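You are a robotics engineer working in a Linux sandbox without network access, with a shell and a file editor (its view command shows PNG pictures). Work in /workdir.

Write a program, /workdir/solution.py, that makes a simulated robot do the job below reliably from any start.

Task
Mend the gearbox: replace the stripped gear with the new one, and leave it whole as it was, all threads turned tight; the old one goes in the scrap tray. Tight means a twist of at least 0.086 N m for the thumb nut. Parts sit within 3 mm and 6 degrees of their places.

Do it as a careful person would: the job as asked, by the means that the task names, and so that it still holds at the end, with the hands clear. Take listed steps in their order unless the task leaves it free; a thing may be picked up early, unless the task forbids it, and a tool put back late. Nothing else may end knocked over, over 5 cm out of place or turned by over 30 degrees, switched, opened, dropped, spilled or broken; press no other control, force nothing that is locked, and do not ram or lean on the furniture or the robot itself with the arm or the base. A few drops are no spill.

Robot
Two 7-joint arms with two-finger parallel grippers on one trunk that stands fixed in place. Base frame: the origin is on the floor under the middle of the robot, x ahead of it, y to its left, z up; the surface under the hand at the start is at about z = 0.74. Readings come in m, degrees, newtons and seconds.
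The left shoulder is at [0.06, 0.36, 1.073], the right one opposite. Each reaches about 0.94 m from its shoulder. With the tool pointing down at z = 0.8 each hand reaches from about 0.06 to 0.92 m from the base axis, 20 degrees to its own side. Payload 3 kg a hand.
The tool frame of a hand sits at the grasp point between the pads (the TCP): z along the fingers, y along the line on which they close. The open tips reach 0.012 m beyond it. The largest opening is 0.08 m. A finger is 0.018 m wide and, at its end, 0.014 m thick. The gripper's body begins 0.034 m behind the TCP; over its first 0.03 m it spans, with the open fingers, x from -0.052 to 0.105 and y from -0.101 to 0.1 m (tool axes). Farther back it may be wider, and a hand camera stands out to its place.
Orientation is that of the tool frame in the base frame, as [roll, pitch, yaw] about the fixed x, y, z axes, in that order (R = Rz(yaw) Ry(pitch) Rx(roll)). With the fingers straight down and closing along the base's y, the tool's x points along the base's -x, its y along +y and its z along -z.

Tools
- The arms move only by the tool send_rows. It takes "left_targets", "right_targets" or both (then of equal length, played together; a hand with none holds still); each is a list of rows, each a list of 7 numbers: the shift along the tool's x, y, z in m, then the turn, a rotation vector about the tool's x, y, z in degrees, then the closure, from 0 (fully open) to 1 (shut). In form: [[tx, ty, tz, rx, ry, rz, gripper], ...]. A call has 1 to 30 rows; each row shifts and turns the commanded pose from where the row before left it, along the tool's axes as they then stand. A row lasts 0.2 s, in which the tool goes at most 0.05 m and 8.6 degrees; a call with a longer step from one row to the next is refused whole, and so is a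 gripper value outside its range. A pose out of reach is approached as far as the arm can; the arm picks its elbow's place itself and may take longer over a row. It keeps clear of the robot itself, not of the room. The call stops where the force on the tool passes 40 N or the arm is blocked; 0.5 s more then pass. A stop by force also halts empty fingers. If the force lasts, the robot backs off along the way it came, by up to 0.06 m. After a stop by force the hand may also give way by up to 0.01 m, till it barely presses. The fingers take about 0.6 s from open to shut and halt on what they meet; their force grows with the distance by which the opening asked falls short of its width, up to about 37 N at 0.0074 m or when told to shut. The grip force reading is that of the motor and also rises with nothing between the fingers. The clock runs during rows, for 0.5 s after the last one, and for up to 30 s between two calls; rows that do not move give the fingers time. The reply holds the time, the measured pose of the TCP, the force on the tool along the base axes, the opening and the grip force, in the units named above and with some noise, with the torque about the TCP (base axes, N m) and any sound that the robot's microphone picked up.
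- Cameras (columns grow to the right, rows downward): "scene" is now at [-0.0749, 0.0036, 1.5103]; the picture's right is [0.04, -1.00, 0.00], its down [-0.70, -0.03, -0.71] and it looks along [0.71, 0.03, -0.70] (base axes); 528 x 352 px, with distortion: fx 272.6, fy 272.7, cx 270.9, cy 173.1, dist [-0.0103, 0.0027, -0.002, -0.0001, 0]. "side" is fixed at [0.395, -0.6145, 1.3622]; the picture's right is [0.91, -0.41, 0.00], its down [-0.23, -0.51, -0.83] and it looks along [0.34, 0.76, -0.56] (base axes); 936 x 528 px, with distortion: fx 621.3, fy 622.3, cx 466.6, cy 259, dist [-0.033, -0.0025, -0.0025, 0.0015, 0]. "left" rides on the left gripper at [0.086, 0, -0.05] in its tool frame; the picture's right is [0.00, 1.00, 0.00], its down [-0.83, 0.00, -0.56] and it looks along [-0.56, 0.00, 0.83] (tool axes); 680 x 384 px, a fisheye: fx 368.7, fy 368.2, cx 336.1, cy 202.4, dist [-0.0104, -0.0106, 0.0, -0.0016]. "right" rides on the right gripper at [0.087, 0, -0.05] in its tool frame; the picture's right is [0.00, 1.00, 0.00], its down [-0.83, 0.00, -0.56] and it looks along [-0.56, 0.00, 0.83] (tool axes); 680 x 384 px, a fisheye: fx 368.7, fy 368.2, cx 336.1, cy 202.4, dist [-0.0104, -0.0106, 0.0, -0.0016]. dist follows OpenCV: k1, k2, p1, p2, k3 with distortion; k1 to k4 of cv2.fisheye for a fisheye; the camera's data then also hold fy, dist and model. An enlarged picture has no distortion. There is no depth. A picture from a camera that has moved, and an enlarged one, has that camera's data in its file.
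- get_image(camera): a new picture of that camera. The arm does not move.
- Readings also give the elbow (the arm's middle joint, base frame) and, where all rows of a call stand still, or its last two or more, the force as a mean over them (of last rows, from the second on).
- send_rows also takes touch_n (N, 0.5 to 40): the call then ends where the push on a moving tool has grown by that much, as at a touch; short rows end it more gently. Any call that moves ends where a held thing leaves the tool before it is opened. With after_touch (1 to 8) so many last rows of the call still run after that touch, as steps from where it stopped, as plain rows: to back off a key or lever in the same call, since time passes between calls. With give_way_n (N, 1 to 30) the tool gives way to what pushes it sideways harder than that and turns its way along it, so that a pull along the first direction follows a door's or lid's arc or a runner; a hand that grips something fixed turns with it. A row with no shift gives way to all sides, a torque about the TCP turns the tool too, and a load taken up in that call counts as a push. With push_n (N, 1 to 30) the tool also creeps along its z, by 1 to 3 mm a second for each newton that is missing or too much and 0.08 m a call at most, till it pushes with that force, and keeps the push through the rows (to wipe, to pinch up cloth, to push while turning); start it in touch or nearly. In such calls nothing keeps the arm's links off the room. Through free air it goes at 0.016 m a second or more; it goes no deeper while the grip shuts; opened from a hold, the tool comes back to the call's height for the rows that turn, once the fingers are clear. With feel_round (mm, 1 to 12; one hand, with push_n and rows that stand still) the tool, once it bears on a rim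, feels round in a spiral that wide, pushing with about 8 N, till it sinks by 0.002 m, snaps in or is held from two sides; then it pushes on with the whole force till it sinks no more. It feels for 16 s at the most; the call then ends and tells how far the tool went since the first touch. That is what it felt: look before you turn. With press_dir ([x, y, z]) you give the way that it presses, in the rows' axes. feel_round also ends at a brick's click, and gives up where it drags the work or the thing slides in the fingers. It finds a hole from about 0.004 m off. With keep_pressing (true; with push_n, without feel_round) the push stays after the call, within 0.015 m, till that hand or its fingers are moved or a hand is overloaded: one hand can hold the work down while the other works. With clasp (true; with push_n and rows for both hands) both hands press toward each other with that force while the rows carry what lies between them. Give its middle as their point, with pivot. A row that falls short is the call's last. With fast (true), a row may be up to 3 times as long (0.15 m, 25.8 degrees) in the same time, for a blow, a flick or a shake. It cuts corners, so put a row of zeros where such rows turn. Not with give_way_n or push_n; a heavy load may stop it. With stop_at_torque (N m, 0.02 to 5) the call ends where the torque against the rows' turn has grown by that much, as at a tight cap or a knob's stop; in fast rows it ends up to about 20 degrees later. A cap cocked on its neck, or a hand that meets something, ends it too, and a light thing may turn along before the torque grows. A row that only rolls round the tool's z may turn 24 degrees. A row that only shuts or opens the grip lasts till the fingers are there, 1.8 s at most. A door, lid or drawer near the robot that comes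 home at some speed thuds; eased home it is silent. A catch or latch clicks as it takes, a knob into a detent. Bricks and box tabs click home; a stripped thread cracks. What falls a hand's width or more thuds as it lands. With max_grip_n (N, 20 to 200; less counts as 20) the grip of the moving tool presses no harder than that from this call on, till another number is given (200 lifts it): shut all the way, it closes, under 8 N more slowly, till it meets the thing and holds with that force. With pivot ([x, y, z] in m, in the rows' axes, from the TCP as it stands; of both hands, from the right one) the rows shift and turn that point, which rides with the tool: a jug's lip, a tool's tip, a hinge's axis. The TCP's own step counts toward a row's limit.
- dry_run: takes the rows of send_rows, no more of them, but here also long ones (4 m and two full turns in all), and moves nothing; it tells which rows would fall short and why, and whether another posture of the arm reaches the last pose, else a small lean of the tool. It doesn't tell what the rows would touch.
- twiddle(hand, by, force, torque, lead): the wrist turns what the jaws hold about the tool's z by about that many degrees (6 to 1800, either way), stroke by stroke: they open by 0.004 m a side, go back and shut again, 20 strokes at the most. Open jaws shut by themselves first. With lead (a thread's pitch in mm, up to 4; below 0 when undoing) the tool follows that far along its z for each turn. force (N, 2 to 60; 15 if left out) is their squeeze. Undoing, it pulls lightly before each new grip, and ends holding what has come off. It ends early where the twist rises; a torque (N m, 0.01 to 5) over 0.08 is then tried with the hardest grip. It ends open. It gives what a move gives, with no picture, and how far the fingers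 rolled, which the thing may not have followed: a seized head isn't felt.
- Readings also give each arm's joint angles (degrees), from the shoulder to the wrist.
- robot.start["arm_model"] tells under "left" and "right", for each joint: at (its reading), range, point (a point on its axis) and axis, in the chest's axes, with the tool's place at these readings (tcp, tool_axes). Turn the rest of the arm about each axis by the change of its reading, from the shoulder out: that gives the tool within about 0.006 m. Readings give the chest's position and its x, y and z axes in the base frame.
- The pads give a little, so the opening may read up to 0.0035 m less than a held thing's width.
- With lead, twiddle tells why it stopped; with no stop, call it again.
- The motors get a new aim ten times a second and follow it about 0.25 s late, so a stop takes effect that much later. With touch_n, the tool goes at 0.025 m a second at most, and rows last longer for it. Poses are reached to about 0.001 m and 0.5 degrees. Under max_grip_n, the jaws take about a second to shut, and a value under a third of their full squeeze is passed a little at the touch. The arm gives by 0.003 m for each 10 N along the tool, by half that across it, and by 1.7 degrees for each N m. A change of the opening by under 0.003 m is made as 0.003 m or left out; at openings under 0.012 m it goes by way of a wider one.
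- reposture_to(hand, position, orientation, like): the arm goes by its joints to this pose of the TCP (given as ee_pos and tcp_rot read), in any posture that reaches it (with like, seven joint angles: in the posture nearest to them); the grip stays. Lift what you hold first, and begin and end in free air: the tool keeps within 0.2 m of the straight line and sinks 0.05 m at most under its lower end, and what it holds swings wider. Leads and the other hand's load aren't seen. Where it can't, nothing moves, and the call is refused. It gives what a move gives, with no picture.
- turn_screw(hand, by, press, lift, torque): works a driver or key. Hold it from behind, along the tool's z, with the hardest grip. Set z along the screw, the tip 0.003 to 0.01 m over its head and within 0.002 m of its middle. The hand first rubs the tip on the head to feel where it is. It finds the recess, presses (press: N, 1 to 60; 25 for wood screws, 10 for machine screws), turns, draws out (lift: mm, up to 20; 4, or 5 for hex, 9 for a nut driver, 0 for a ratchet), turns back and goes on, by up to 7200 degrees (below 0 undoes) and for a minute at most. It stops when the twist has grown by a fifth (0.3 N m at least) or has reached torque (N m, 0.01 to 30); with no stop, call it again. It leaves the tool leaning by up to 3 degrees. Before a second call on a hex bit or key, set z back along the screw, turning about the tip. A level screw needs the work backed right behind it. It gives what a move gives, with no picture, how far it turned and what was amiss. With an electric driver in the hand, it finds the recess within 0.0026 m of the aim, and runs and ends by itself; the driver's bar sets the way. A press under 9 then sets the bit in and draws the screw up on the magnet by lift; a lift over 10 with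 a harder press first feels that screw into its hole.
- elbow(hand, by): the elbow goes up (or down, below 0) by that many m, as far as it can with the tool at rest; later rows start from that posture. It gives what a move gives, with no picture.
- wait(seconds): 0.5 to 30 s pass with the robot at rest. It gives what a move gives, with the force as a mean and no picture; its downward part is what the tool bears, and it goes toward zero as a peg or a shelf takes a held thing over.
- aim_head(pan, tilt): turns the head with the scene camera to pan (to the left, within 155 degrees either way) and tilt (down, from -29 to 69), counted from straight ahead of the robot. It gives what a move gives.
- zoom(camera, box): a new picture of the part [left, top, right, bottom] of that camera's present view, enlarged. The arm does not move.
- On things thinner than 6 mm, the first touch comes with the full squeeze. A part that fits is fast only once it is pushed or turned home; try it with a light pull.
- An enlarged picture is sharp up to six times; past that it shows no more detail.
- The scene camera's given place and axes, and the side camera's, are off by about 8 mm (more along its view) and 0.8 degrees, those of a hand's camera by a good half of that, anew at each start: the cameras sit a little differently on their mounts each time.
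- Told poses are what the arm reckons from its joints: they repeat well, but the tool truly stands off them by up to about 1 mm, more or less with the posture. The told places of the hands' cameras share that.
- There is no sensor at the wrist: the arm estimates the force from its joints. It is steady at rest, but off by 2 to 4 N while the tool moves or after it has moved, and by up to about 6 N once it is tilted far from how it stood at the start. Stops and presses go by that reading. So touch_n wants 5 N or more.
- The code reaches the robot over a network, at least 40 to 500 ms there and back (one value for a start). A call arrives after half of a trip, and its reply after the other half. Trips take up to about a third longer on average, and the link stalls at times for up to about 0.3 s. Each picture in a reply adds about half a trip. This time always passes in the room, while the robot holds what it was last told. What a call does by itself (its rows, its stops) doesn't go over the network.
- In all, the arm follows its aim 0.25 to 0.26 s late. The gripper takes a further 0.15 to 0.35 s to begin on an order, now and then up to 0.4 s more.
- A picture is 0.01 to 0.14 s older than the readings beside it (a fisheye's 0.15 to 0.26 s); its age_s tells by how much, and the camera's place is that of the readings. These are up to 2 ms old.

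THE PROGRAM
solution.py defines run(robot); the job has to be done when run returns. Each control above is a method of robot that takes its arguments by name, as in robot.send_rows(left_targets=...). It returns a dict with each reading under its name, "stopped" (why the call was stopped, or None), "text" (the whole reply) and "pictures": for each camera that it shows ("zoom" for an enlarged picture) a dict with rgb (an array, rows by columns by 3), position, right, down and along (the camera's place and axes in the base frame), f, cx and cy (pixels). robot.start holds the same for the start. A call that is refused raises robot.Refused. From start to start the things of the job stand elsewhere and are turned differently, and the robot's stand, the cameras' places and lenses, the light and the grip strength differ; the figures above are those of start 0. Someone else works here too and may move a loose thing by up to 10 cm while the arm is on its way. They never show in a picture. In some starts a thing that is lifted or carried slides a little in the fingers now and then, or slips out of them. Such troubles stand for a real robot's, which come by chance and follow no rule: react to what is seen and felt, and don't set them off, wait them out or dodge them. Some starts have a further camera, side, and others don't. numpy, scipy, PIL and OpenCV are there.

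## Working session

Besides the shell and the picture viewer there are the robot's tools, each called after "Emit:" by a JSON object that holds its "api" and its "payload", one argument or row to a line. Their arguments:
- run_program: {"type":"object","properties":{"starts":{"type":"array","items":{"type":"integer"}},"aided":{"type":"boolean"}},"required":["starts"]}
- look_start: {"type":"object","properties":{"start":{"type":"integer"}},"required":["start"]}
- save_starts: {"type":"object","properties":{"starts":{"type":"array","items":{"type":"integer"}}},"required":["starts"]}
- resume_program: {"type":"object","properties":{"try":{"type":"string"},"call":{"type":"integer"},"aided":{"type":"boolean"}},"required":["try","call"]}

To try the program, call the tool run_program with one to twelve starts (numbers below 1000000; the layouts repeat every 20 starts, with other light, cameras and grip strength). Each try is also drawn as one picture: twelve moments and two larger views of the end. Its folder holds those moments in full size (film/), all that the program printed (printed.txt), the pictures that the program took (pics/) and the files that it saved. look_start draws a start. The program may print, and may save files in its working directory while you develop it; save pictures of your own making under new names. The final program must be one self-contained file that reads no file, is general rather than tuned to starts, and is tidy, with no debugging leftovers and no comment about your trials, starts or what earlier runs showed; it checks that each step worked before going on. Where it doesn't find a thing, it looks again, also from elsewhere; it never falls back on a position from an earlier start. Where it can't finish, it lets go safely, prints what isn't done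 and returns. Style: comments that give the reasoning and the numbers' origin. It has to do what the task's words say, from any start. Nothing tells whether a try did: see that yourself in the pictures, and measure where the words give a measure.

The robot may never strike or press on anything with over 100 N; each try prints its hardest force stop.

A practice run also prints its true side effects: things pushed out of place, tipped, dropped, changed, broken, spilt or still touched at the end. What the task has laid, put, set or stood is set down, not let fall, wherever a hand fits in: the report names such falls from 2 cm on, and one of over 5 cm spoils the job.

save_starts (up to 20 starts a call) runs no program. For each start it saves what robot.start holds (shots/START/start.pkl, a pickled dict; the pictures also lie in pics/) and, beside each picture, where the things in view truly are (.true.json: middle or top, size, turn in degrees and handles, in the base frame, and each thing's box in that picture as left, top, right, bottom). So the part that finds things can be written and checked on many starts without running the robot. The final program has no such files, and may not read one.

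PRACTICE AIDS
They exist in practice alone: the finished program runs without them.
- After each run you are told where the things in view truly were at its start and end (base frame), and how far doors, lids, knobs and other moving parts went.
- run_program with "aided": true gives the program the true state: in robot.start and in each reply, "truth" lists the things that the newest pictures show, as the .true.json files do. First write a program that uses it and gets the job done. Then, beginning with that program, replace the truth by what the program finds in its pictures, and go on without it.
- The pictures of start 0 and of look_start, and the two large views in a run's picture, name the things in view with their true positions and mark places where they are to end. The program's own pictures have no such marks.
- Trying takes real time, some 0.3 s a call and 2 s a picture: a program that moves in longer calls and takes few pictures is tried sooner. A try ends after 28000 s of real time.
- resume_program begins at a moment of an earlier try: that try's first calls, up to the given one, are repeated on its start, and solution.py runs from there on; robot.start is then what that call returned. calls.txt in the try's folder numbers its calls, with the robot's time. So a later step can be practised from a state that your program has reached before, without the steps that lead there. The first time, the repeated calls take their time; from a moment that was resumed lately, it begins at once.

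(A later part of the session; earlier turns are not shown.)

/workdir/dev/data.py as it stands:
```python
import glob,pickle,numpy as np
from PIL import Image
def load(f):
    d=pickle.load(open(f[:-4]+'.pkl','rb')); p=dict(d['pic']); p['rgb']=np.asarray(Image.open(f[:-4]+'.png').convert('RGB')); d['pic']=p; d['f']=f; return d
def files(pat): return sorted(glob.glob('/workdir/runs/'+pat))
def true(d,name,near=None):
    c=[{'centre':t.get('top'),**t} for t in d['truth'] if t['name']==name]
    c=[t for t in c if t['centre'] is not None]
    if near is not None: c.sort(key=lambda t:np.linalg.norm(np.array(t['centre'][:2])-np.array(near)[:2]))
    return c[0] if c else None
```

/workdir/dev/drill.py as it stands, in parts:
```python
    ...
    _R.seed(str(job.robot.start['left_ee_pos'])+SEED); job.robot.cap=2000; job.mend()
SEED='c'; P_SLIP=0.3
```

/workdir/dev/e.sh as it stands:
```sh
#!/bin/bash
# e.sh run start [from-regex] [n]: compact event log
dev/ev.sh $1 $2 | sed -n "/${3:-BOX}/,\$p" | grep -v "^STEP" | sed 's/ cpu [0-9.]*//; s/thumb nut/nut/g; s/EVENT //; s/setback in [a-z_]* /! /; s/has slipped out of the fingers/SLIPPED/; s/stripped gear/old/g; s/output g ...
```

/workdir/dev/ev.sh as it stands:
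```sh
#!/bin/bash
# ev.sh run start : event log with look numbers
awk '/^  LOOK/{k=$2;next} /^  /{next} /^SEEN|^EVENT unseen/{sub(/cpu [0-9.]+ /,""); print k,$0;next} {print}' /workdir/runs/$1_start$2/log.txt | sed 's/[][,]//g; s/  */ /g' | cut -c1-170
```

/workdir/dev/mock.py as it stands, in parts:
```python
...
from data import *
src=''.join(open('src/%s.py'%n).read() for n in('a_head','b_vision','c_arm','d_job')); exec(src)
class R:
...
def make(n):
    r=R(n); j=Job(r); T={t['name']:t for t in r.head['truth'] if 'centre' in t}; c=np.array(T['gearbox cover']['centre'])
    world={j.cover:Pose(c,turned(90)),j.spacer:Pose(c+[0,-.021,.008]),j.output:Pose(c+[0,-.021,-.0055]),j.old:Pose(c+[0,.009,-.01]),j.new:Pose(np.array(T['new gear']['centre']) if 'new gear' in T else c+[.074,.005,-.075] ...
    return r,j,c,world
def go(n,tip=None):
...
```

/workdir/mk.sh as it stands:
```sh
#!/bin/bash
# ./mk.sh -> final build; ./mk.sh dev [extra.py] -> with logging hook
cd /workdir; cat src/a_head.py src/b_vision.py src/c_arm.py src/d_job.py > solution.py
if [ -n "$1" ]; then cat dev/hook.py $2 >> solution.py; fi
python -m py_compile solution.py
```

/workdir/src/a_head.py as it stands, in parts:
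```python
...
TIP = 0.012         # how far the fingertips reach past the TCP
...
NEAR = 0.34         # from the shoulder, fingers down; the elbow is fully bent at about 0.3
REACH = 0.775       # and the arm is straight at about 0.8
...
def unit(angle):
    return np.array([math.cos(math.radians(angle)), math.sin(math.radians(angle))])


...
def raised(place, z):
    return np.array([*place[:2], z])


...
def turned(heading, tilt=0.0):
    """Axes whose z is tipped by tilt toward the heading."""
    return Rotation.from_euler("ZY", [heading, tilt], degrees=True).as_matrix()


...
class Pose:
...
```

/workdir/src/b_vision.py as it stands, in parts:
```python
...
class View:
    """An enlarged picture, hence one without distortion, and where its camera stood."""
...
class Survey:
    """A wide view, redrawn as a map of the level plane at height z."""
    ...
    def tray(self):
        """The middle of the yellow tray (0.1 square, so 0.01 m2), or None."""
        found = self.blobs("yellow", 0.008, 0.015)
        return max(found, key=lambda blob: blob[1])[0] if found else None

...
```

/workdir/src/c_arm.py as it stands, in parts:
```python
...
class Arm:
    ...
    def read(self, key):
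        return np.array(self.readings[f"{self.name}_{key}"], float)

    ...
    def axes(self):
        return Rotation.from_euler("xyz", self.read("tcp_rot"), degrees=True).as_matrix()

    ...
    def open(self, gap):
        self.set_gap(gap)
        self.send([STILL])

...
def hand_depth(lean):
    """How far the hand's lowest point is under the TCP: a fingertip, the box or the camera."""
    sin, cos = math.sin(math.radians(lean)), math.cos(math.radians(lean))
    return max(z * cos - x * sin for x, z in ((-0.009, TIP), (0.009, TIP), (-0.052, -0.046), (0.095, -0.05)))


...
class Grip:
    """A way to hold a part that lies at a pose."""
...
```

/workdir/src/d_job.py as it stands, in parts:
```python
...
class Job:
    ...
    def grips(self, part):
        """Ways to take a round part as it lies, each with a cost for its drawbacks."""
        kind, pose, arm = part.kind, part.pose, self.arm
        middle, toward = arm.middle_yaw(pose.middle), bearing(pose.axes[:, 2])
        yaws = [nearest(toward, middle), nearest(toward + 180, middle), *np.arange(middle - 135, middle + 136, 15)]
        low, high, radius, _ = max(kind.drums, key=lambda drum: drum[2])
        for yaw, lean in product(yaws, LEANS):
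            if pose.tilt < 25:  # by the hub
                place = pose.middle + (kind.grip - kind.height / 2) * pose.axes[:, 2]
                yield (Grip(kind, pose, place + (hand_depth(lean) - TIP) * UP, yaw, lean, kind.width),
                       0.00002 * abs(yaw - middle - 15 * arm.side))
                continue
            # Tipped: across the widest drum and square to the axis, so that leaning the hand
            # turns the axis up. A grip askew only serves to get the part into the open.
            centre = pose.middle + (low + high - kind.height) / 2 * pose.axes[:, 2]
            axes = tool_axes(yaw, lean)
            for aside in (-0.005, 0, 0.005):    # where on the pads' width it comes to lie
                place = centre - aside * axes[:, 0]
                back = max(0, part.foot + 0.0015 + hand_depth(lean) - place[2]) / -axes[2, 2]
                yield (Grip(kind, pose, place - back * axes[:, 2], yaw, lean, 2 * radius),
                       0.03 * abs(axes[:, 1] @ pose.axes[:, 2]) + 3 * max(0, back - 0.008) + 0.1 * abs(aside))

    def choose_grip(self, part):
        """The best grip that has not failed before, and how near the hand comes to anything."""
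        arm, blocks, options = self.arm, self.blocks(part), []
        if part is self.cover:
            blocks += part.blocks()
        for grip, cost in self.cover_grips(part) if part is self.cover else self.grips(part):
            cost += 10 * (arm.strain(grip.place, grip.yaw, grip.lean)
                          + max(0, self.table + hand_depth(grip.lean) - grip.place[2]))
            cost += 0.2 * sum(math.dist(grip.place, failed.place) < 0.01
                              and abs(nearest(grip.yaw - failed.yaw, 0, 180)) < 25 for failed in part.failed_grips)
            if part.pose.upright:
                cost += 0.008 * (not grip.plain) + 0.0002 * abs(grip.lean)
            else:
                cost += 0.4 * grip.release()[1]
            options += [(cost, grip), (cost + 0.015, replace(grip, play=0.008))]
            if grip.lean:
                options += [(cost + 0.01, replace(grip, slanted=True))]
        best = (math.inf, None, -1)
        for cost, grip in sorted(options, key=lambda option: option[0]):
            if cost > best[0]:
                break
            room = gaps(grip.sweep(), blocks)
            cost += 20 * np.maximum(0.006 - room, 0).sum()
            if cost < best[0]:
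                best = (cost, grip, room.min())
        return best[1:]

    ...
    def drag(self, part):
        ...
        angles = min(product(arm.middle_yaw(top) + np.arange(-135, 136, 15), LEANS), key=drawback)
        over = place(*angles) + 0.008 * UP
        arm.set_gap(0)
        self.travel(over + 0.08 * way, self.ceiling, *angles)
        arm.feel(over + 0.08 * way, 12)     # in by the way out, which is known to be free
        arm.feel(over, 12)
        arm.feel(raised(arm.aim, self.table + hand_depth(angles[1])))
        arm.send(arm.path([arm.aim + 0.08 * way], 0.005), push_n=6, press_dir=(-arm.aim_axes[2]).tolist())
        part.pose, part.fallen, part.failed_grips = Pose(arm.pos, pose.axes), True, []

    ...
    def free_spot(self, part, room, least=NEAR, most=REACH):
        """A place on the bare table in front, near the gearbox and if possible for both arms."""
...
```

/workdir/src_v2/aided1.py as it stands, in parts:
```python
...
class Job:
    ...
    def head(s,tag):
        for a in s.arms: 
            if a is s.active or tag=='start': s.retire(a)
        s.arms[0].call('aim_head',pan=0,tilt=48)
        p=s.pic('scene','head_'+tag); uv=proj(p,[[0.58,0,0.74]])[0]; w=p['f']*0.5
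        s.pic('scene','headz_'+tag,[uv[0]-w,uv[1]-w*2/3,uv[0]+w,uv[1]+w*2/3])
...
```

```bash
cd /workdir && dev/e.sh 022 41 . 40
```

```text
k001 nut right 558 -57.1 752 h0 t175 s0.78 T 0.558 -0.057 0.752 y64 t180
GRIP nut yaw 182 lean 53 at 537 -58 762 release -28 room 7.9
! the fingers missed the nut
k002 nut right 558 -57.2 752 h-0 t175 s0.79 T 0.558 -0.057 0.752 y64 t180
GRIP nut yaw 151 lean 53 at 539 -47 761 slant 1 release -28 room 0.7
! the fingers missed the nut
k003 nut right 557 -57.3 753 h-180 t174 s0.81 T 0.558 -0.057 0.752 y64 t180
GRIP nut yaw 166 lean 30 at 546 -55 763 slant 1 release 23 room 2.0
DRAG 0.4736 -0.0566 0.7546
! the nut had to be pulled clear first
k004 unseen nut right at 474 -57 0.74 T 0.546 -0.056 0.75 y72 t144
k006 nut right 546 -56.7 751 h0 t141 s0.92 T 0.546 -0.056 0.75 y72 t144
GRIP nut yaw 181 lean 42 at 535 -57 757 release 2 room 7.1
DOWN 0.3962 -0.0109 0.9107 (2 np.float64(0.09016955749363317))
k007 nut right 399 -7.2 746 h-180 t180 s0.91 T 0.399 -0.007 0.746 y113 t180
k008 nut right 399 -7.0 746 h-180 t180 s0.91 T 0.399 -0.007 0.746 y113 t180
GRIP nut yaw -14 lean -14 at 402 -8 756 release 56 room 81.3
DOWN 0.4035 0.0048 0.9795 (56 np.float64(0.051628545838141374))
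k010 nut right 371 41.8 750 h42 t89 s0.78 T 0.371 0.042 0.749 y-49 t90
GRIP nut yaw 222 lean -28 at 375 45 757 release 35 room 29.9
DOWN 0.3974 -0.0082 0.911 (35 np.float64(0.001973408647305482))
k011 nut right 399 -7.1 746 h0 t0 s0.92 T 0.399 -0.007 0.746 y1 t0
GRIP nut yaw 106 lean 0 at 399 -7 755 release 0 room 52.1
FELT nut -0.1
```

```bash
cd /workdir && python - <<'EOF'
def sub(f,a,b):
    s=open(f).read(); assert s.count(a)==1,(f,a,s.count(a)); open(f,'w').write(s.replace(a,b))
A,B,C,D=('src/%s.py'%n for n in('a_head','b_vision','c_arm','d_job'))
s=open(D).read(); i,j=s.index('            for aside in (-0.005, 0, 0.005):'),s.index('    def choose_grip(')
open(D,'w').write(s[:i]+'''            for shift in (-0.004, 0, 0.004):
                place = raised(centre[:2] + shift * unit(yaw), max(centre[2], part.foot + 0.0015 + hand_depth(lean)))
                across, _, along = (centre - place) @ axes
                hold = min(TIP - along, 0.009 - abs(across))    # how far the pads reach past the centre
                if hold > -0.001:
                    yield (Grip(kind, pose, place, yaw, lean, 2 * radius),
                           0.03 * abs(axes[:, 1] @ pose.axes[:, 2]) + 3 * max(0, 0.004 - hold) + 0.1 * abs(shift))

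'''+s[j:])
sub(D,'Pose(arm.pos, pose.axes), True, []','Pose(top + 0.045 * way, pose.axes), True, []')
EOF
cat > /tmp/m1.py <<'EOF'
exec(open('dev/mock.py').read().split("if __name__")[0])
go(15,('thumb nut',[-.1,0],20,180)); go(1,('output gear',[-.05,-.095],20,144));  go(1,('spacer',[-.15,0],20,90)); go(1,('spacer',[-.055,0],20,90));go(1,('spacer',[-.055,0],110,90))
EOF
timeout 550 python /tmp/m1.py 2>&1 | tr ';' '\n' | grep -v "^ pick [a-z ]* \(left\|right\) -\?[0-9]* 0 0.02[14] False \[ *-\?0. *-\?0. *0.0[0-9]* *\]" | grep -v "^ down .* 0 0$" | cut -c1-100
python dev/mkres.py 020 47 take_off:cover:.478:-.09:.757,put_on:cover >/dev/null; ./mk.sh dev dev/res.py; sed -n '132,138p' runs/020_start47/calls.txt
```

```text
 pick thumb nut left -182 53 0.021 False [-0.004  0.     0.01 ]
 down [ 0.47 -0.14] -51 -28 99
 pick thumb nut left -231 -14 0.021 False [ 0.003 -0.004  0.006]
 down [ 0.47 -0.14] -231 53 23
 pick thumb nut left -137 53 0.021 False [-0.003 -0.003  0.01 ]
 down [0.45 0.02] -41 -28 99
 pick thumb nut left -221 -14 0.021 False [ 0.004 -0.003  0.006]
 down [0.45 0.02] -221 53 23
The gearbox is mended.
calls 334
 pick output gear right 200 10 0.021 False [0.001 0.    0.004]
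 down [0.35 0.2 ] 243 65 89
 pick output gear right 243 -28 0.021 False [-0. -0.  0.]
 down [0.35 0.2 ] 243 53 9
The gearbox is mended.
calls 303
 pick spacer right 200 0 0.021 False [0.004 0.001 0.007]
 down [0.35 0.2 ] 243 53 37
The gearbox is mended.
calls 289
 pick spacer right 179 53 0.021 False [-0.004  0.     0.009]
 down [0.35 0.2 ] 243 53 90
 pick spacer right 84 30 0.021 False [0.   0.   0.01]
 down [0.35 0.2 ] 63 -19 41
The gearbox is mended.
calls 303
 pick spacer right 179 53 0.021 False [-0.004  0.     0.009]
 down [0.35 0.2 ] 243 53 90
 pick spacer right -6 0 0.021 False [-0.004  0.     0.007]
 down [0.35 0.2 ] 243 53 37
The gearbox is mended.
calls 304
132 337.2 s send_rows
133 341.8 s send_rows
134 344.4 s wait
135 345.7 s send_rows
136 346.9 s send_rows
137 349.4 s send_rows
138 350.3 s send_rows
```

Emit:
{"api": "resume_program", "payload": {
  "try": "020_start47",
  "call": 136,
  "aided": true
}}

```text
start 47: the program ran to its end; ended at 519 s after 68 calls; force stops 0; side effects: none; picture: runs/023_start47/film.png
truly, at the start (base frame, m): new gear middle [0.395, 0.009, 0.754], turned -170.0 degrees; gearbox cover middle [0.592, -0.046, 0.829], turned -90.0 degrees; thumb nut middle [0.592, 0.007, 0.852], turned -90.0 degrees; thumb nut middle [0.592, -0.099, 0.852], turned -90.0 degrees; scrap tray top [0.635, -0.208, 0.744], turned -88.0 degrees; scrap tray middle [0.635, -0.208, 0.751], turned 92.0 degrees; inner ring middle [0.58, -0.356, 0.753], turned -90.0 degrees; crawler tyre middle [0.71, -0.401, 0.76], turned -90.0 degrees; rear rim half middle [0.58, -0.449, 0.773], turned -90.0 degrees; gearbox leaflet middle [0.891, -0.085, 0.873], turned -84.0 degrees; front rim half middle [0.71, -0.541, 0.75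], turned -90.0 degrees
truly, at the end (base frame, m): new gear middle [0.395, 0.009, 0.754], turned -170.0 degrees; output gear middle [0.592, -0.067, 0.823], turned -90.0 degrees; brass spacer middle [0.592, -0.067, 0.837], turned -91.0 degrees; gearbox cover middle [0.592, -0.045, 0.829], turned 91.0 degrees; thumb nut middle [0.391, -0.069, 0.746], turned 42.0 degrees; thumb nut middle [0.46, 0.143, 0.746], turned 155.0 degrees; stripped gear middle [0.592, -0.037, 0.819], turned -90.0 degrees; scrap tray top [0.635, -0.208, 0.744], turned -88.0 degrees; spot lamp middle [0.492, 0.54, 0.765], turned -90.0 degrees; spot lamp middle [0.492, 0.49, 0.765], turned -90.0 degrees; model jerry can middle [0.559, 0.58, 0.772], turned -90.0 degrees; spot lamp middle [0.492, 0.44, 0.765], turned -90.0 degrees; model jerry can middle [0.559, 0.512, 0.772], turned -90.0 degrees
DONE
```

```bash
cd /workdir && dev/e.sh 023 47 . 40
```

```text
k001 cover right 477 -90.2 757 h-56 t180 s0.80 T 0.478 -0.09 0.757 y-56 t180
GRIP cover yaw 124 lean 10 at 464 -69 766 play 0.024 release 10 room 7.9
DOWN 0.3195 0.2144 0.9108 (10 np.float64(0.09))
k002 cover right 330 235 754 h65 t180 s0.88 
GRIP cover yaw 245 lean -28 at 331 235 763 play 0.024 release 62 room 11.7
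DOWN 0.3376 0.2357 0.9457 (62 np.float64(0.045))
k003 cover right 337 233 801 h64 t90 s0.84 T 0.337 0.234 0.802 y56 t90
GRIP cover yaw 244 lean -28 at 341 242 849 play 0.024 release 62 room 11.7
DOWN 0.3185 0.209 0.9724 (62 np.float64(0.0))
k004 cover right 329 235 757 h54 t0 s0.80 T 0.329 0.236 0.757 y-126 t0
GRIP cover yaw 234 lean 0 at 329 235 766 play 0.024 release 0 room 11.7
FELT cover 0.0
```

```bash
cd /workdir && cat > dev/t20.py <<'EOF'
exec(open('dev/mock.py').read().split("def go(")[0])
import glob
out=[]
for n in sorted(int(d.split('start')[1]) for d in glob.glob('runs/014_start*'))[:12]:
    r,j,c,world=make(n); j.box=Pose(c,turned(90)); j.survey=Survey(View(r.head['pic'],np.zeros(3)),.748); j.tray=j.survey.tray()
    im=(np.clip(j.survey.rgb*150,0,255)).astype(np.uint8).copy(); im[j.survey.bare,1]+=25
    j.new.pose=world[j.new]
    px=lambda p:(int((p[0]-.26)/.002),int((p[1]+.7)/.002))
    for a,col in zip(j.arms,((255,0,0),(0,0,255))):
        j.arm=a
        for p in j.parts[:5]: p.pose=None
        for p in j.parts[:5]:
            xy=j.free_spot(p,p.kind.radius+.04); p.pose=Pose(xy); cv2.circle(im,px(xy),int(p.kind.radius/.002),col,1)
        xy=j.free_spot(j.old,0.13, NEAR + 0.12, REACH - 0.09); cv2.circle(im,px(xy),8,col,-1)
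    out.append(cv2.resize(np.ascontiguousarray(im.transpose(1,0,2)[::-1,::-1]),(490,259)))
Image.fromarray(np.vstack([np.hstack(out[i:i+3]) for i in range(0,12,3)])).save('m.png')
EOF
python dev/t20.py
```

```text
(no output)
```

View /workdir/m.png

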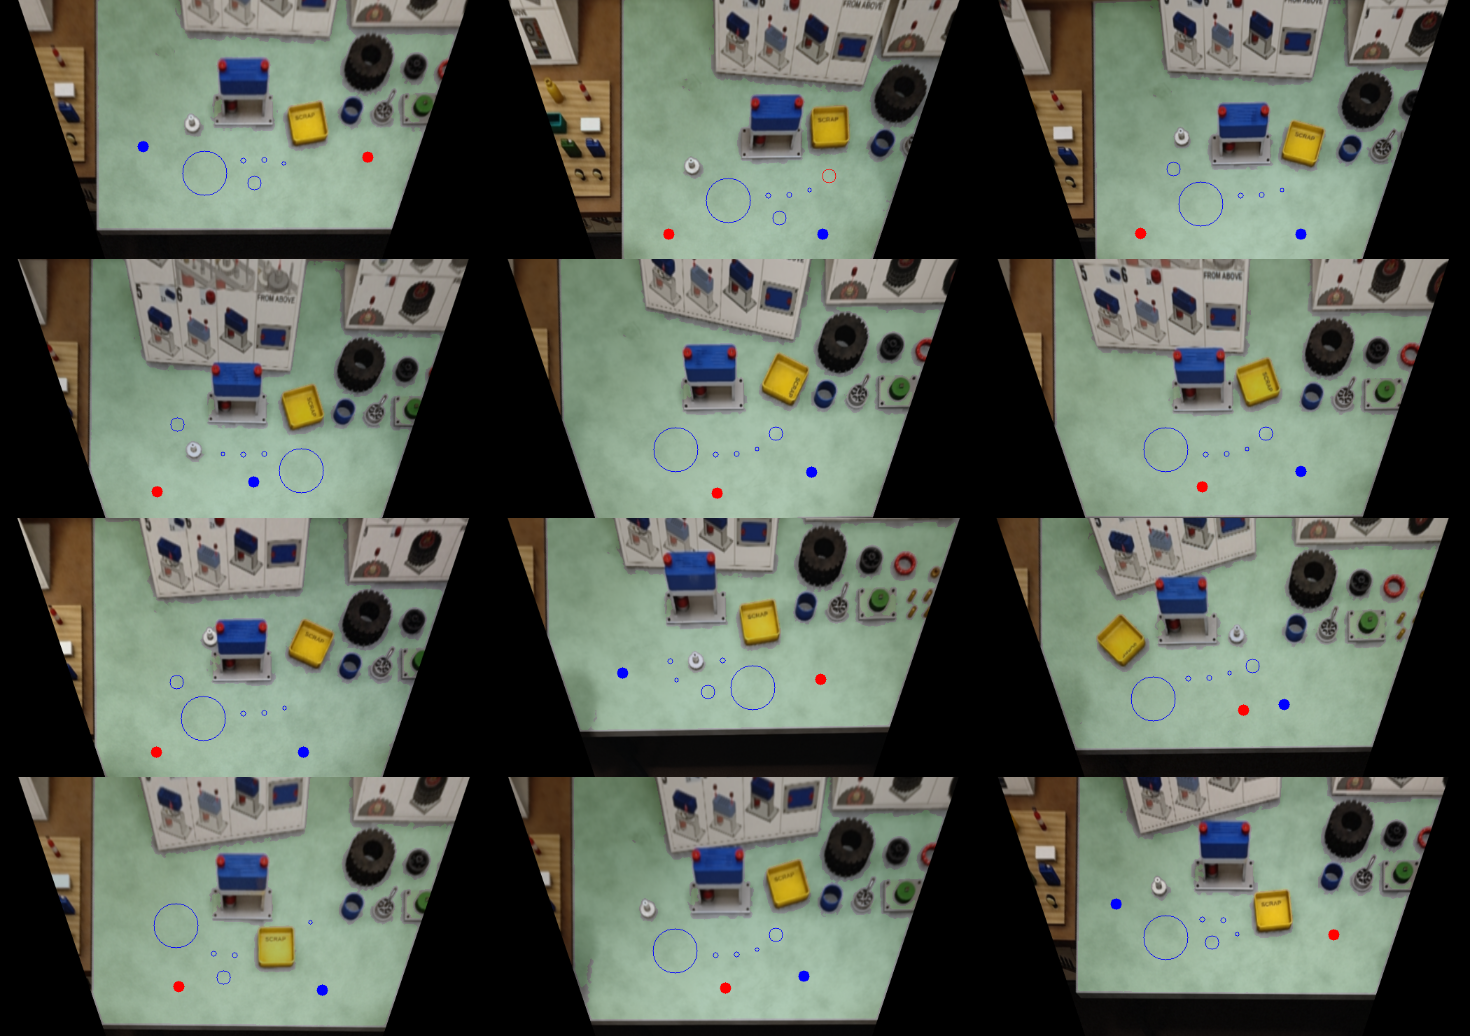

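```bash
cd /workdir && sed -i "s/SEED='c'/SEED='d'/" dev/drill.py && ./mk.sh dev && python dev/smoke.py | tail -n 2 && ./mk.sh dev dev/drill.py
```

```text
The gearbox is mended.
398 log lines
```

Emit:
{"api": "run_program", "payload": {
  "starts": [60,62,63,64,66,67,70,71,72,75,77,79],
  "aided": true
}}

```text
start 60: the program ran to its end; ended at 998 s after 390 calls; force stops 0; side effects: none; picture: runs/024_start60/film.png
truly, at the start (base frame, m): new gear middle [0.648, 0.153, 0.754], turned 41.0 degrees; gearbox cover middle [0.692, 0.004, 0.829], turned -90.0 degrees; thumb nut middle [0.692, 0.057, 0.852], turned -90.0 degrees; thumb nut middle [0.692, -0.049, 0.852], turned -90.0 degrees; scrap tray top [0.644, -0.179, 0.744], turned 100.0 degrees; scrap tray middle [0.644, -0.179, 0.751], turned -80.0 degrees; inner ring middle [0.68, -0.306, 0.753], turned -90.0 degrees; rear rim half middle [0.68, -0.399, 0.773], turned -90.0 degrees; crawler tyre middle [0.81, -0.351, 0.76], turned -90.0 degrees; spot lamp middle [0.592, 0.49, 0.765], turned -90.0 degrees; model jerry can middle [0.659, 0.494, 0.772], turned -90.0 degrees; spot lamp middle [0.592, 0.54, 0.765], turned -90.0 degrees
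truly, at the end (base frame, m): new gear middle [0.692, 0.013, 0.819], turned 32.0 degrees; gearbox cover middle [0.693, 0.004, 0.829], turned -90.0 degrees; thumb nut middle [0.692, 0.057, 0.852], turned -108.0 degrees; thumb nut middle [0.692, -0.049, 0.852], turned -36.0 degrees; stripped gear middle [0.644, -0.177, 0.758], turned -90.0 degrees; scrap tray top [0.644, -0.179, 0.744], turned 100.0 degrees; spot lamp middle [0.592, 0.59, 0.765], turned -90.0 degrees; spot lamp middle [0.592, 0.54, 0.765], turned -90.0 degrees
Setback: the spacer has slipped out of the fingers.
Setback: the output gear has slipped out of the fingers.
Setback: the thumb nut has slipped out of the fingers.
The gearbox is mended.

start 62: the program ran to its end; ended at 1040 s after 437 calls; force stops 0; side effects: none; picture: runs/024_start62/film.png
truly, at the start (base frame, m): new gear middle [0.628, 0.126, 0.754], turned 131.0 degrees; gearbox cover middle [0.592, -0.046, 0.829], turned -90.0 degrees; thumb nut middle [0.592, 0.007, 0.852], turned -90.0 degrees; thumb nut middle [0.592, -0.099, 0.852], turned -90.0 degrees; scrap tray top [0.598, -0.222, 0.744], turned 74.0 degrees; inner ring middle [0.58, -0.356, 0.753], turned -90.0 degrees; scrap tray middle [0.598, -0.222, 0.751], turned -106.0 degrees; crawler tyre middle [0.71, -0.401, 0.76], turned -90.0 degrees; spot lamp middle [0.492, 0.44, 0.765], turned -90.0 degrees; model jerry can middle [0.559, 0.444, 0.772], turned -90.0 degrees; rear rim half middle [0.58, -0.449, 0.773], turned -90.0 degrees; spot lamp middle [0.492, 0.49, 0.765], turned -90.0 degrees; cooler lid middle [0.637, 0.465, 0.755], turned -90.0 degrees; model jerry can middle [0.559, 0.512, 0.772], turned -90.0 degrees; front rim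 half middle [0.71, -0.541, 0.75], turned -90.0 degrees; spot lamp middle [0.492, 0.54, 0.765], turned -90.0 degrees
truly, at the end (base frame, m): new gear middle [0.592, -0.037, 0.819], turned 121.0 degrees; gearbox cover middle [0.592, -0.046, 0.829], turned -90.0 degrees; thumb nut middle [0.592, 0.007, 0.852], turned 9.0 degrees; thumb nut middle [0.592, -0.099, 0.852], turned 87.0 degrees; stripped gear middle [0.599, -0.232, 0.758], turned -90.0 degrees; scrap tray top [0.598, -0.233, 0.744], turned 76.0 degrees; spot lamp middle [0.492, 0.54, 0.765], turned -90.0 degrees; spot lamp middle [0.492, 0.49, 0.765], turned -90.0 degrees; model jerry can middle [0.559, 0.58, 0.772], turned -90.0 degrees; spot lamp middle [0.492, 0.44, 0.765], turned -90.0 degrees; model jerry can middle [0.559, 0.512, 0.772], turned -90.0 degrees
Setback: the thumb nut has slipped out of the fingers.
Setback: the cover has slipped out of the fingers.
Setback: the spacer has slipped out of the fingers.
Setback: the stripped gear has slipped out of the fingers.
The gearbox is mended.

start 63: the program ran to its end; ended at 987 s after 344 calls; force stops 1, the hardest at 40 N; side effects: none; picture: runs/024_start63/film.png
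truly, at the start (base frame, m): new gear middle [0.465, 0.129, 0.754], turned 35.0 degrees; gearbox cover middle [0.592, 0.004, 0.829], turned -90.0 degrees; thumb nut middle [0.592, 0.057, 0.852], turned -90.0 degrees; thumb nut middle [0.592, -0.049, 0.852], turned -90.0 degrees; scrap tray top [0.592, -0.185, 0.744], turned 17.0 degrees; scrap tray middle [0.592, -0.185, 0.751], turned -163.0 degrees; inner ring middle [0.58, -0.306, 0.753], turned -90.0 degrees; crawler tyre middle [0.71, -0.351, 0.76], turned -90.0 degrees; rear rim half middle [0.58, -0.399, 0.773], turned -90.0 degrees; spot lamp middle [0.492, 0.49, 0.765], turned -90.0 degrees; front rim half middle [0.71, -0.491, 0.75], turned -90.0 degrees; model jerry can middle [0.559, 0.494, 0.772], turned -90.0 degrees; gearbox leaflet middle [0.81, 0.055, 0.873], turned -93.0 degrees
truly, at the end (base frame, m): new gear middle [0.592, 0.013, 0.819], turned 34.0 degrees; gearbox cover middle [0.592, 0.004, 0.829], turned -90.0 degrees; thumb nut middle [0.592, 0.057, 0.852], turned 11.0 degrees; thumb nut middle [0.592, -0.049, 0.852], turned 30.0 degrees; stripped gear middle [0.593, -0.185, 0.758], turned -90.0 degrees; scrap tray top [0.592, -0.185, 0.744], turned 17.0 degrees; spot lamp middle [0.492, 0.59, 0.765], turned -90.0 degrees; spot lamp middle [0.492, 0.54, 0.765], turned -90.0 degrees; spot lamp middle [0.492, 0.49, 0.765], turned -90.0 degrees; model jerry can middle [0.559, 0.63, 0.772], turned -90.0 degrees; model jerry can middle [0.559, 0.562, 0.772], turned -90.0 degrees; model jerry can middle [0.559, 0.494, 0.772], turned -90.0 degrees
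Setback: the spacer has slipped out of the fingers.
Setback: the thumb nut has slipped out of the fingers.
The gearbox is mended.

start 64: the program ran to its end; ended at 1611 s after 734 calls; force stops 2, the hardest at 40 N; side effects: none; picture: runs/024_start64/film.png
truly, at the start (base frame, m): new gear middle [0.689, 0.104, 0.754], turned -144.0 degrees; gearbox cover middle [0.592, 0.054, 0.829], turned -90.0 degrees; thumb nut middle [0.592, 0.107, 0.852], turned -90.0 degrees; thumb nut middle [0.592, 0.001, 0.852], turned -90.0 degrees; scrap tray top [0.622, -0.145, 0.744], turned -27.0 degrees; inner ring middle [0.58, -0.256, 0.753], turned -90.0 degrees; rear rim half middle [0.58, -0.349, 0.773], turned -90.0 degrees; crawler tyre middle [0.71, -0.301, 0.76], turned -90.0 degrees; scrap tray middle [0.622, -0.145, 0.751], turned 153.0 degrees; front rim half middle [0.71, -0.441, 0.75], turned -90.0 degrees; spot lamp middle [0.492, 0.54, 0.765], turned -90.0 degrees; model jerry can middle [0.559, 0.544, 0.772], turned -90.0 degrees; spot lamp middle [0.492, 0.59, 0.765], turned -90.0 degrees
truly, at the end (base frame, m): new gear middle [0.592, 0.063, 0.819], turned -73.0 degrees; gearbox cover middle [0.592, 0.053, 0.829], turned 90.0 degrees; thumb nut middle [0.592, 0.107, 0.852], turned 180.0 degrees; thumb nut middle [0.592, 0.001, 0.852], turned 14.0 degrees; stripped gear middle [0.623, -0.148, 0.758], turned -30.0 degrees; scrap tray top [0.622, -0.145, 0.744], turned -27.0 degrees; spot lamp middle [0.492, 0.64, 0.765], turned -90.0 degrees; spot lamp middle [0.492, 0.59, 0.765], turned -90.0 degrees; spot lamp middle [0.492, 0.54, 0.765], turned -90.0 degrees; model jerry can middle [0.559, 0.68, 0.772], turned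 -90.0 degrees; model jerry can middle [0.559, 0.612, 0.772], turned -90.0 degrees; model jerry can middle [0.559, 0.544, 0.772], turned -90.0 degrees
Setback: the thumb nut has slipped out of the fingers.
Setback: the thumb nut has slipped out of the fingers.
Setback: the cover has slipped out of the fingers.
Setback: the spacer has slipped out of the fingers.
Setback: the fingers missed the spacer.
Setback: the stripped gear has slipped out of the fingers.
Setback: the stripped gear had to be pulled clear first.
Setback: the fingers missed the stripped gear.
Setback: the stripped gear had to be pulled clear first.
Setback: the fingers missed the stripped gear.
Setback: the stripped gear had to be pulled clear first.
Setback: the new gear has slipped out of the fingers.
Setback: the output gear has slipped out of the fingers.
The gearbox is mended.

start 66: the program ran to its end; ended at 1007 s after 431 calls; force stops 0; side effects: none; picture: runs/024_start66/film.png
truly, at the start (base frame, m): new gear middle [0.672, 0.094, 0.754], turned 15.0 degrees; gearbox cover middle [0.592, 0.004, 0.829], turned -90.0 degrees; thumb nut middle [0.592, 0.057, 0.852], turned -90.0 degrees; thumb nut middle [0.592, -0.049, 0.852], turned -90.0 degrees; scrap tray top [0.646, -0.195, 0.744], turned 64.0 degrees; model jerry can middle [0.559, 0.494, 0.772], turned -90.0 degrees; spot lamp middle [0.492, 0.49, 0.765], turned -90.0 degrees; cooler lid middle [0.637, 0.515, 0.755], turned -90.0 degrees; inner ring middle [0.58, -0.306, 0.753], turned -90.0 degrees; spot lamp middle [0.492, 0.54, 0.765], turned -90.0 degrees; model jerry can middle [0.559, 0.562, 0.772], turned -90.0 degrees; model fire extinguisher middle [0.719, 0.525, 0.772], turned -90.0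 degrees; crawler tyre middle [0.71, -0.351, 0.76], turned -90.0 degrees; rear rim half middle [0.58, -0.399, 0.773], turned -90.0 degrees; scrap tray middle [0.646, -0.195, 0.751], turned -116.0 degrees; spot lamp middle [0.492, 0.59, 0.765], turned -90.0 degrees
truly, at the end (base frame, m): new gear middle [0.592, 0.013, 0.819], turned 37.0 degrees; gearbox cover middle [0.593, 0.004, 0.829], turned -90.0 degrees; thumb nut middle [0.592, 0.057, 0.852], turned 20.0 degrees; thumb nut middle [0.592, -0.049, 0.852], turned 94.0 degrees; stripped gear middle [0.646, -0.193, 0.758], turned -90.0 degrees; scrap tray top [0.646, -0.195, 0.744], turned 64.0 degrees; spot lamp middle [0.492, 0.59, 0.765], turned -90.0 degrees; spot lamp middle [0.492, 0.54, 0.765], turned -90.0 degrees; spot lamp middle [0.492, 0.49, 0.765], turned -90.0 degrees; model jerry can middle [0.559, 0.63, 0.772], turned -90.0 degrees; model jerry can middle [0.559, 0.562, 0.772], turned -90.0 degrees; model jerry can middle [0.559, 0.494, 0.772], turned -90.0 degrees
Setback: the thumb nut has slipped out of the fingers.
Setback: the spacer has slipped out of the fingers.
Setback: the new gear has slipped out of the fingers.
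Setback: the spacer has slipped out of the fingers.
Setback: the spacer has slipped out of the fingers.
Setback: the cover has slipped out of the fingers.
The gearbox is mended.

start 67: the program ran to its end; ended at 975 s after 333 calls; force stops 0; side effects: none; picture: runs/024_start67/film.png
truly, at the start (base frame, m): new gear middle [0.395, 0.009, 0.754], turned -170.0 degrees; gearbox cover middle [0.592, -0.046, 0.829], turned -90.0 degrees; thumb nut middle [0.592, 0.007, 0.852], turned -90.0 degrees; thumb nut middle [0.592, -0.099, 0.852], turned -90.0 degrees; scrap tray top [0.635, -0.208, 0.744], turned -88.0 degrees; inner ring middle [0.58, -0.356, 0.753], turned -90.0 degrees; scrap tray middle [0.635, -0.208, 0.751], turned 92.0 degrees; rear rim half middle [0.58, -0.449, 0.773], turned -90.0 degrees; crawler tyre middle [0.71, -0.401, 0.76], turned -90.0 degrees
truly, at the end (base frame, m): new gear middle [0.592, -0.037, 0.819], turned 174.0 degrees; gearbox cover middle [0.592, -0.046, 0.829], turned -90.0 degrees; thumb nut middle [0.592, 0.007, 0.852], turned 11.0 degrees; thumb nut middle [0.592, -0.099, 0.852], turned 5.0 degrees; stripped gear middle [0.636, -0.207, 0.758], turned -110.0 degrees; scrap tray top [0.635, -0.208, 0.744], turned -88.0 degrees; spot lamp middle [0.492, 0.54, 0.765], turned -90.0 degrees; spot lamp middle [0.492, 0.49, 0.765], turned -90.0 degrees; model jerry can middle [0.559, 0.58, 0.772], turned -90.0 degrees; spot lamp middle [0.492, 0.44, 0.765], turned -90.0 degrees; model jerry can middle [0.559, 0.512, 0.772], turned -90.0 degrees
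Setback: the stripped gear has slipped out of the fingers.
The gearbox is mended.

start 70: the program ran to its end; ended at 1191 s after 493 calls; force stops 0; side effects: none; picture: runs/024_start70/film.png
truly, at the start (base frame, m): new gear middle [0.49, 0.147, 0.754], turned -74.0 degrees; gearbox cover middle [0.692, 0.054, 0.829], turned -90.0 degrees; thumb nut middle [0.692, 0.107, 0.852], turned -90.0 degrees; thumb nut middle [0.692, 0.001, 0.852], turned -90.0 degrees; scrap tray top [0.581, -0.057, 0.744], turned 114.0 degrees; scrap tray middle [0.581, -0.057, 0.751], turned -66.0 degrees; inner ring middle [0.68, -0.256, 0.753], turned -90.0 degrees; rear rim half middle [0.68, -0.349, 0.773], turned -90.0 degrees; crawler tyre middle [0.81, -0.301, 0.76], turned -90.0 degrees
truly, at the end (base frame, m): new gear middle [0.692, 0.063, 0.819], turned -46.0 degrees; gearbox cover middle [0.693, 0.055, 0.829], turned -90.0 degrees; thumb nut middle [0.692, 0.107, 0.852], turned -36.0 degrees; thumb nut middle [0.692, 0.001, 0.852], turned -30.0 degrees; stripped gear middle [0.581, -0.061, 0.758], turned -2.0 degrees; scrap tray top [0.581, -0.057, 0.744], turned 114.0 degrees; spot lamp middle [0.592, 0.64, 0.765], turned -90.0 degrees; spot lamp middle [0.592, 0.59, 0.765], turned -90.0 degrees; spot lamp middle [0.592, 0.54, 0.765], turned -90.0 degrees
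Setback: the cover has slipped out of the fingers.
Setback: the stripped gear has slipped out of the fingers.
Setback: the new gear has slipped out of the fingers.
The gearbox is mended.

start 71: the program ran to its end; ended at 1596 s after 639 calls; force stops 0; side effects: none; picture: runs/024_start71/film.png
truly, at the start (base frame, m): new gear middle [0.67, -0.038, 0.754], turned -20.0 degrees; gearbox cover middle [0.692, 0.104, 0.829], turned -90.0 degrees; thumb nut middle [0.692, 0.157, 0.852], turned -90.0 degrees; thumb nut middle [0.692, 0.051, 0.852], turned -90.0 degrees; scrap tray top [0.653, 0.292, 0.744], turned -46.0 degrees; inner ring middle [0.68, -0.206, 0.753], turned -90.0 degrees; scrap tray middle [0.653, 0.292, 0.751], turned 134.0 degrees; rear rim half middle [0.68, -0.299, 0.773], turned -90.0 degrees; crawler tyre middle [0.81, -0.251, 0.76], turned -90.0 degrees
truly, at the end (base frame, m): new gear middle [0.692, 0.113, 0.819], turned -1.0 degrees; gearbox cover middle [0.693, 0.103, 0.829], turned 90.0 degrees; thumb nut middle [0.692, 0.051, 0.852], turned -157.0 degrees; thumb nut middle [0.692, 0.157, 0.852], turned 145.0 degrees; stripped gear middle [0.651, 0.292, 0.758], turned -90.0 degrees; scrap tray top [0.653, 0.292, 0.744], turned -46.0 degrees; spot lamp middle [0.592, 0.64, 0.765], turned -90.0 degrees; spot lamp middle [0.592, 0.69, 0.765], turned -90.0 degrees; spot lamp middle [0.592, 0.59, 0.765], turned -90.0 degrees
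Setback: the spacer has slipped out of the fingers.
Setback: the new gear has slipped out of the fingers.
Setback: the output gear has slipped out of the fingers.
Setback: the cover has slipped out of the fingers.
Setback: the cover has slipped out of the fingers.
Setback: the cover has slipped out of the fingers.
Setback: the fingers missed the thumb nut.
Setback: the fingers missed the thumb nut.
The gearbox is mended.

start 72: the program ran to its end; ended at 1353 s after 503 calls; force stops 0; side effects: none; picture: runs/024_start72/film.png
truly, at the start (base frame, m): new gear middle [0.466, -0.108, 0.754], turned 53.0 degrees; gearbox cover middle [0.642, -0.046, 0.829], turned -90.0 degrees; thumb nut middle [0.642, 0.007, 0.852], turned -90.0 degrees; thumb nut middle [0.642, -0.099, 0.852], turned -90.0 degrees; scrap tray top [0.698, -0.22, 0.744], turned 110.0 degrees; inner ring middle [0.63, -0.356, 0.753], turned -90.0 degrees; rear rim half middle [0.63, -0.449, 0.773], turned -90.0 degrees; crawler tyre middle [0.76, -0.401, 0.76], turned -90.0 degrees; scrap tray middle [0.698, -0.22, 0.751], turned -70.0 degrees; spot lamp middle [0.542, 0.44, 0.765], turned -90.0 degrees; model jerry can middle [0.609, 0.444, 0.772], turned -90.0 degrees
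truly, at the end (base frame, m): new gear middle [0.642, -0.037, 0.819], turned 51.0 degrees; gearbox cover middle [0.642, -0.046, 0.829], turned -90.0 degrees; thumb nut middle [0.642, 0.007, 0.852], turned 11.0 degrees; thumb nut middle [0.642, -0.099, 0.852], turned 20.0 degrees; stripped gear middle [0.698, -0.22, 0.758], turned -90.0 degrees; scrap tray top [0.698, -0.22, 0.744], turned 110.0 degrees; spot lamp middle [0.542, 0.54, 0.765], turned -90.0 degrees; spot lamp middle [0.542, 0.49, 0.765], turned -90.0 degrees; model jerry can middle [0.609, 0.58, 0.772], turned -90.0 degrees; spot lamp middle [0.542, 0.44, 0.765], turned -90.0 degrees
Setback: the output gear has slipped out of the fingers.
Setback: the output gear has slipped out of the fingers.
Setback: the cover has slipped out of the fingers.
Setback: the cover has slipped out of the fingers.
Setback: the cover has slipped out of the fingers.
Setback: the cover has slipped out of the fingers.
The gearbox is mended.

start 75: the program ran to its end; ended at 1275 s after 531 calls; force stops 0; side effects: none; picture: runs/024_start75/film.png
truly, at the start (base frame, m): new gear middle [0.609, 0.263, 0.754], turned 108.0 degrees; gearbox cover middle [0.642, 0.054, 0.829], turned -90.0 degrees; thumb nut middle [0.642, 0.107, 0.852], turned -90.0 degrees; thumb nut middle [0.642, 0.001, 0.852], turned -90.0 degrees; scrap tray top [0.671, -0.135, 0.744], turned 106.0 degrees; scrap tray middle [0.671, -0.135, 0.751], turned -74.0 degrees; inner ring middle [0.63, -0.256, 0.753], turned -90.0 degrees; crawler tyre middle [0.76, -0.301, 0.76], turned -90.0 degrees; gearbox leaflet middle [0.892, -0.001, 0.873], turned -83.0 degrees; rear rim half middle [0.63, -0.349, 0.773], turned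 -90.0 degrees; spot lamp middle [0.542, 0.54, 0.765], turned -90.0 degrees; model jerry can middle [0.609, 0.544, 0.772], turned -90.0 degrees
truly, at the end (base frame, m): new gear middle [0.642, 0.063, 0.819], turned 89.0 degrees; output gear middle [0.642, 0.033, 0.823], turned -90.0 degrees; brass spacer middle [0.642, 0.033, 0.837], turned -78.0 degrees; gearbox cover middle [0.459, -0.18, 0.802], turned -48.0 degrees; thumb nut middle [0.534, 0.07, 0.746], turned 61.0 degrees; thumb nut middle [0.455, -0.042, 0.749], turned -46.0 degrees; stripped gear middle [0.671, -0.134, 0.758], turned -90.0 degrees; scrap tray top [0.671, -0.135, 0.744], turned 106.0 degrees; spot lamp middle [0.542, 0.64, 0.765], turned -90.0 degrees; spot lamp middle [0.542, 0.59, 0.765], turned -90.0 degrees; spot lamp middle [0.542, 0.54, 0.765], turned -90.0 degrees; model jerry can middle [0.609, 0.68, 0.772], turned -90.0 degrees; model jerry can middle [0.609, 0.612, 0.772], turned -90.0 degrees; model jerry can middle [0.609, 0.544, 0.772], turned -90.0 degrees
Setback: the thumb nut has slipped out of the fingers.
Setback: the thumb nut has slipped out of the fingers.
Setback: the cover has slipped out of the fingers.
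Setback: the output gear has slipped out of the fingers.
Stopped: gave up on the cover. Not done: put on the cover, put on the thumb nut, put on the thumb nut, check on the stripped gear

start 77: the program ran to its end; ended at 880 s after 411 calls; force stops 11, the hardest at 56 N; side effects: gb spacer is still touched; picture: runs/024_start77/film.png
truly, at the start (base frame, m): new gear middle [0.64, 0.202, 0.754], turned -25.0 degrees; gearbox cover middle [0.642, 0.054, 0.829], turned -90.0 degrees; thumb nut middle [0.642, 0.107, 0.852], turned -90.0 degrees; thumb nut middle [0.642, 0.001, 0.852], turned -90.0 degrees; scrap tray top [0.681, -0.15, 0.744], turned 78.0 degrees; model jerry can middle [0.609, 0.544, 0.772], turned -90.0 degrees; spot lamp middle [0.542, 0.54, 0.765], turned -90.0 degrees; inner ring middle [0.63, -0.256, 0.753], turned -90.0 degrees; scrap tray middle [0.681, -0.15, 0.751], turned -102.0 degrees; spot lamp middle [0.542, 0.59, 0.765], turned -90.0 degrees; rear rim half middle [0.63, -0.349, 0.773], turned -90.0 degrees; cooler lid middle [0.687, 0.565, 0.755], turned -90.0 degrees
truly, at the end (base frame, m): new gear middle [0.642, 0.063, 0.819], turned -148.0 degrees; output gear middle [0.642, 0.033, 0.823], turned -78.0 degrees; gearbox cover middle [0.486, 0.17, 0.757], turned -90.0 degrees; thumb nut middle [0.492, 0.052, 0.746], turned -1.0 degrees; thumb nut middle [0.779, 0.019, 0.746], turned 55.0 degrees; stripped gear middle [0.681, -0.147, 0.758], turned -91.0 degrees; scrap tray top [0.681, -0.15, 0.744], turned 78.0 degrees; bead ring middle [0.754, -0.541, 0.744], turned -90.0 degrees; front rim half middle [0.76, -0.441, 0.75], turned -90.0 degrees; rear rim half middle [0.63, -0.349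, 0.773], turned -90.0 degrees; crawler tyre middle [0.76, -0.301, 0.76], turned -90.0 degrees; inner ring middle [0.63, -0.256, 0.753], turned -90.0 degrees; wheel leaflet middle [0.981, -0.471, 0.873], turned -90.0 degrees; spot lamp middle [0.542, 0.64, 0.765], turned -90.0 degrees; spot lamp middle [0.542, 0.59, 0.765], turned -90.0 degrees; spot lamp middle [0.542, 0.54, 0.765], turned -90.0 degrees
ipped out of the fingers.
Setback: the new gear has slipped out of the fingers.
Setback: the spacer has slipped out of the fingers.
Setback: the fingers missed the spacer.
Setback: the right arm was stopped: stopped in row 2 (right hand): the force on the tool passed its limit at 45 N (the readings are from after the stop); the commanded pose is now the measured one.
Setback: the right arm was stopped: stopped in row 2 (right hand): the force on the tool passed its limit at 56 N (the readings are from after the stop); the commanded pose is now the measured one.
Setback: the right arm was stopped: stopped in row 2 (right hand): the force on the tool passed its limit at 44 N (the readings are from after the stop); the commanded pose is now the measured one.
Setback: the right arm was stopped: stopped in row 2 (right hand): the force on the tool passed its limit at 51 N (the readings are from after the stop); the commanded pose is now the measured one.
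Setback: the right arm was stopped: stopped in row 2 (right hand): the force on the tool passed its limit at 44 N (the readings are from after the stop); the commanded pose is now the measured one.
Setback: the right arm was stopped: stopped in row 2 (right hand): the force on the tool passed its limit at 44 N (the readings are from after the stop); the commanded pose is now the measured one.
Setback: the right arm was stopped: stopped in row 2 (right hand): the force on the tool passed its limit at 44 N (the readings are from after the stop); the commanded pose is now the measured one.
Setback: the right arm was stopped: stopped in row 2 (right hand): the force on the tool passed its limit at 51 N (the readings are from after the stop); the commanded pose is now the measured one.
Stopped: gave up on the spacer. Not done: put on the spacer, put on the cover, put on the thumb nut, put on the thumb nut, check on the stripped gear
Setback: the right arm was stopped: stopped in row 2 (right hand): the force on the tool passed its limit at 52 N (the readings are from after the stop); the commanded pose is now the measured one.
Setback: the right arm was stopped: stopped in row 2 (right hand): the force on the tool passed its limit at 41 N (the readings are from after the stop); the commanded pose is now the measured one.
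Setback: the right arm was stopped: stopped in row 2 (right hand): the force on the tool passed its limit at 44 N (the readings are from after the stop); the commanded pose is now the measured one.

start 79: the program ran to its end; ended at 1499 s after 515 calls; force stops 0; side effects: none; picture: runs/024_start79/film.png
truly, at the start (base frame, m): new gear middle [0.555, 0.288, 0.754], turned -160.0 degrees; gearbox cover middle [0.592, 0.054, 0.829], turned -90.0 degrees; thumb nut middle [0.592, 0.107, 0.852], turned -90.0 degrees; thumb nut middle [0.592, 0.001, 0.852], turned -90.0 degrees; scrap tray top [0.64, -0.127, 0.744], turned -33.0 degrees; scrap tray middle [0.64, -0.127, 0.751], turned 147.0 degrees; inner ring middle [0.58, -0.256, 0.753], turned -90.0 degrees; crawler tyre middle [0.71, -0.301, 0.76], turned -90.0 degrees; rear rim half middle [0.58, -0.349, 0.773], turned -90.0 degrees; gearbox leaflet middle [0.885, 0.061, 0.873], turned -96.0 degrees
truly, at the end (base frame, m): new gear middle [0.592, 0.063, 0.819], turned 178.0 degrees; gearbox cover middle [0.592, 0.053, 0.829], turned -90.0 degrees; thumb nut middle [0.592, 0.107, 0.852], turned -21.0 degrees; thumb nut middle [0.592, 0.001, 0.852], turned 67.0 degrees; stripped gear middle [0.641, -0.128, 0.758], turned -90.0 degrees; scrap tray top [0.64, -0.127, 0.744], turned -33.0 degrees; spot lamp middle [0.492, 0.64, 0.765], turned -90.0 degrees; spot lamp middle [0.492, 0.59, 0.765], turned -90.0 degrees; spot lamp middle [0.492, 0.54, 0.765], turned -90.0 degrees; model jerry can middle [0.559, 0.68, 0.772], turned -90.0 degrees; model jerry can middle [0.559, 0.612, 0.772], turned -90.0 degrees; model jerry can middle [0.559, 0.544, 0.772], turned -90.0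 degrees
Setback: the output gear has slipped out of the fingers.
Setback: the cover has slipped out of the fingers.
Setback: the thumb nut has slipped out of the fingers.
The gearbox is mended.
```

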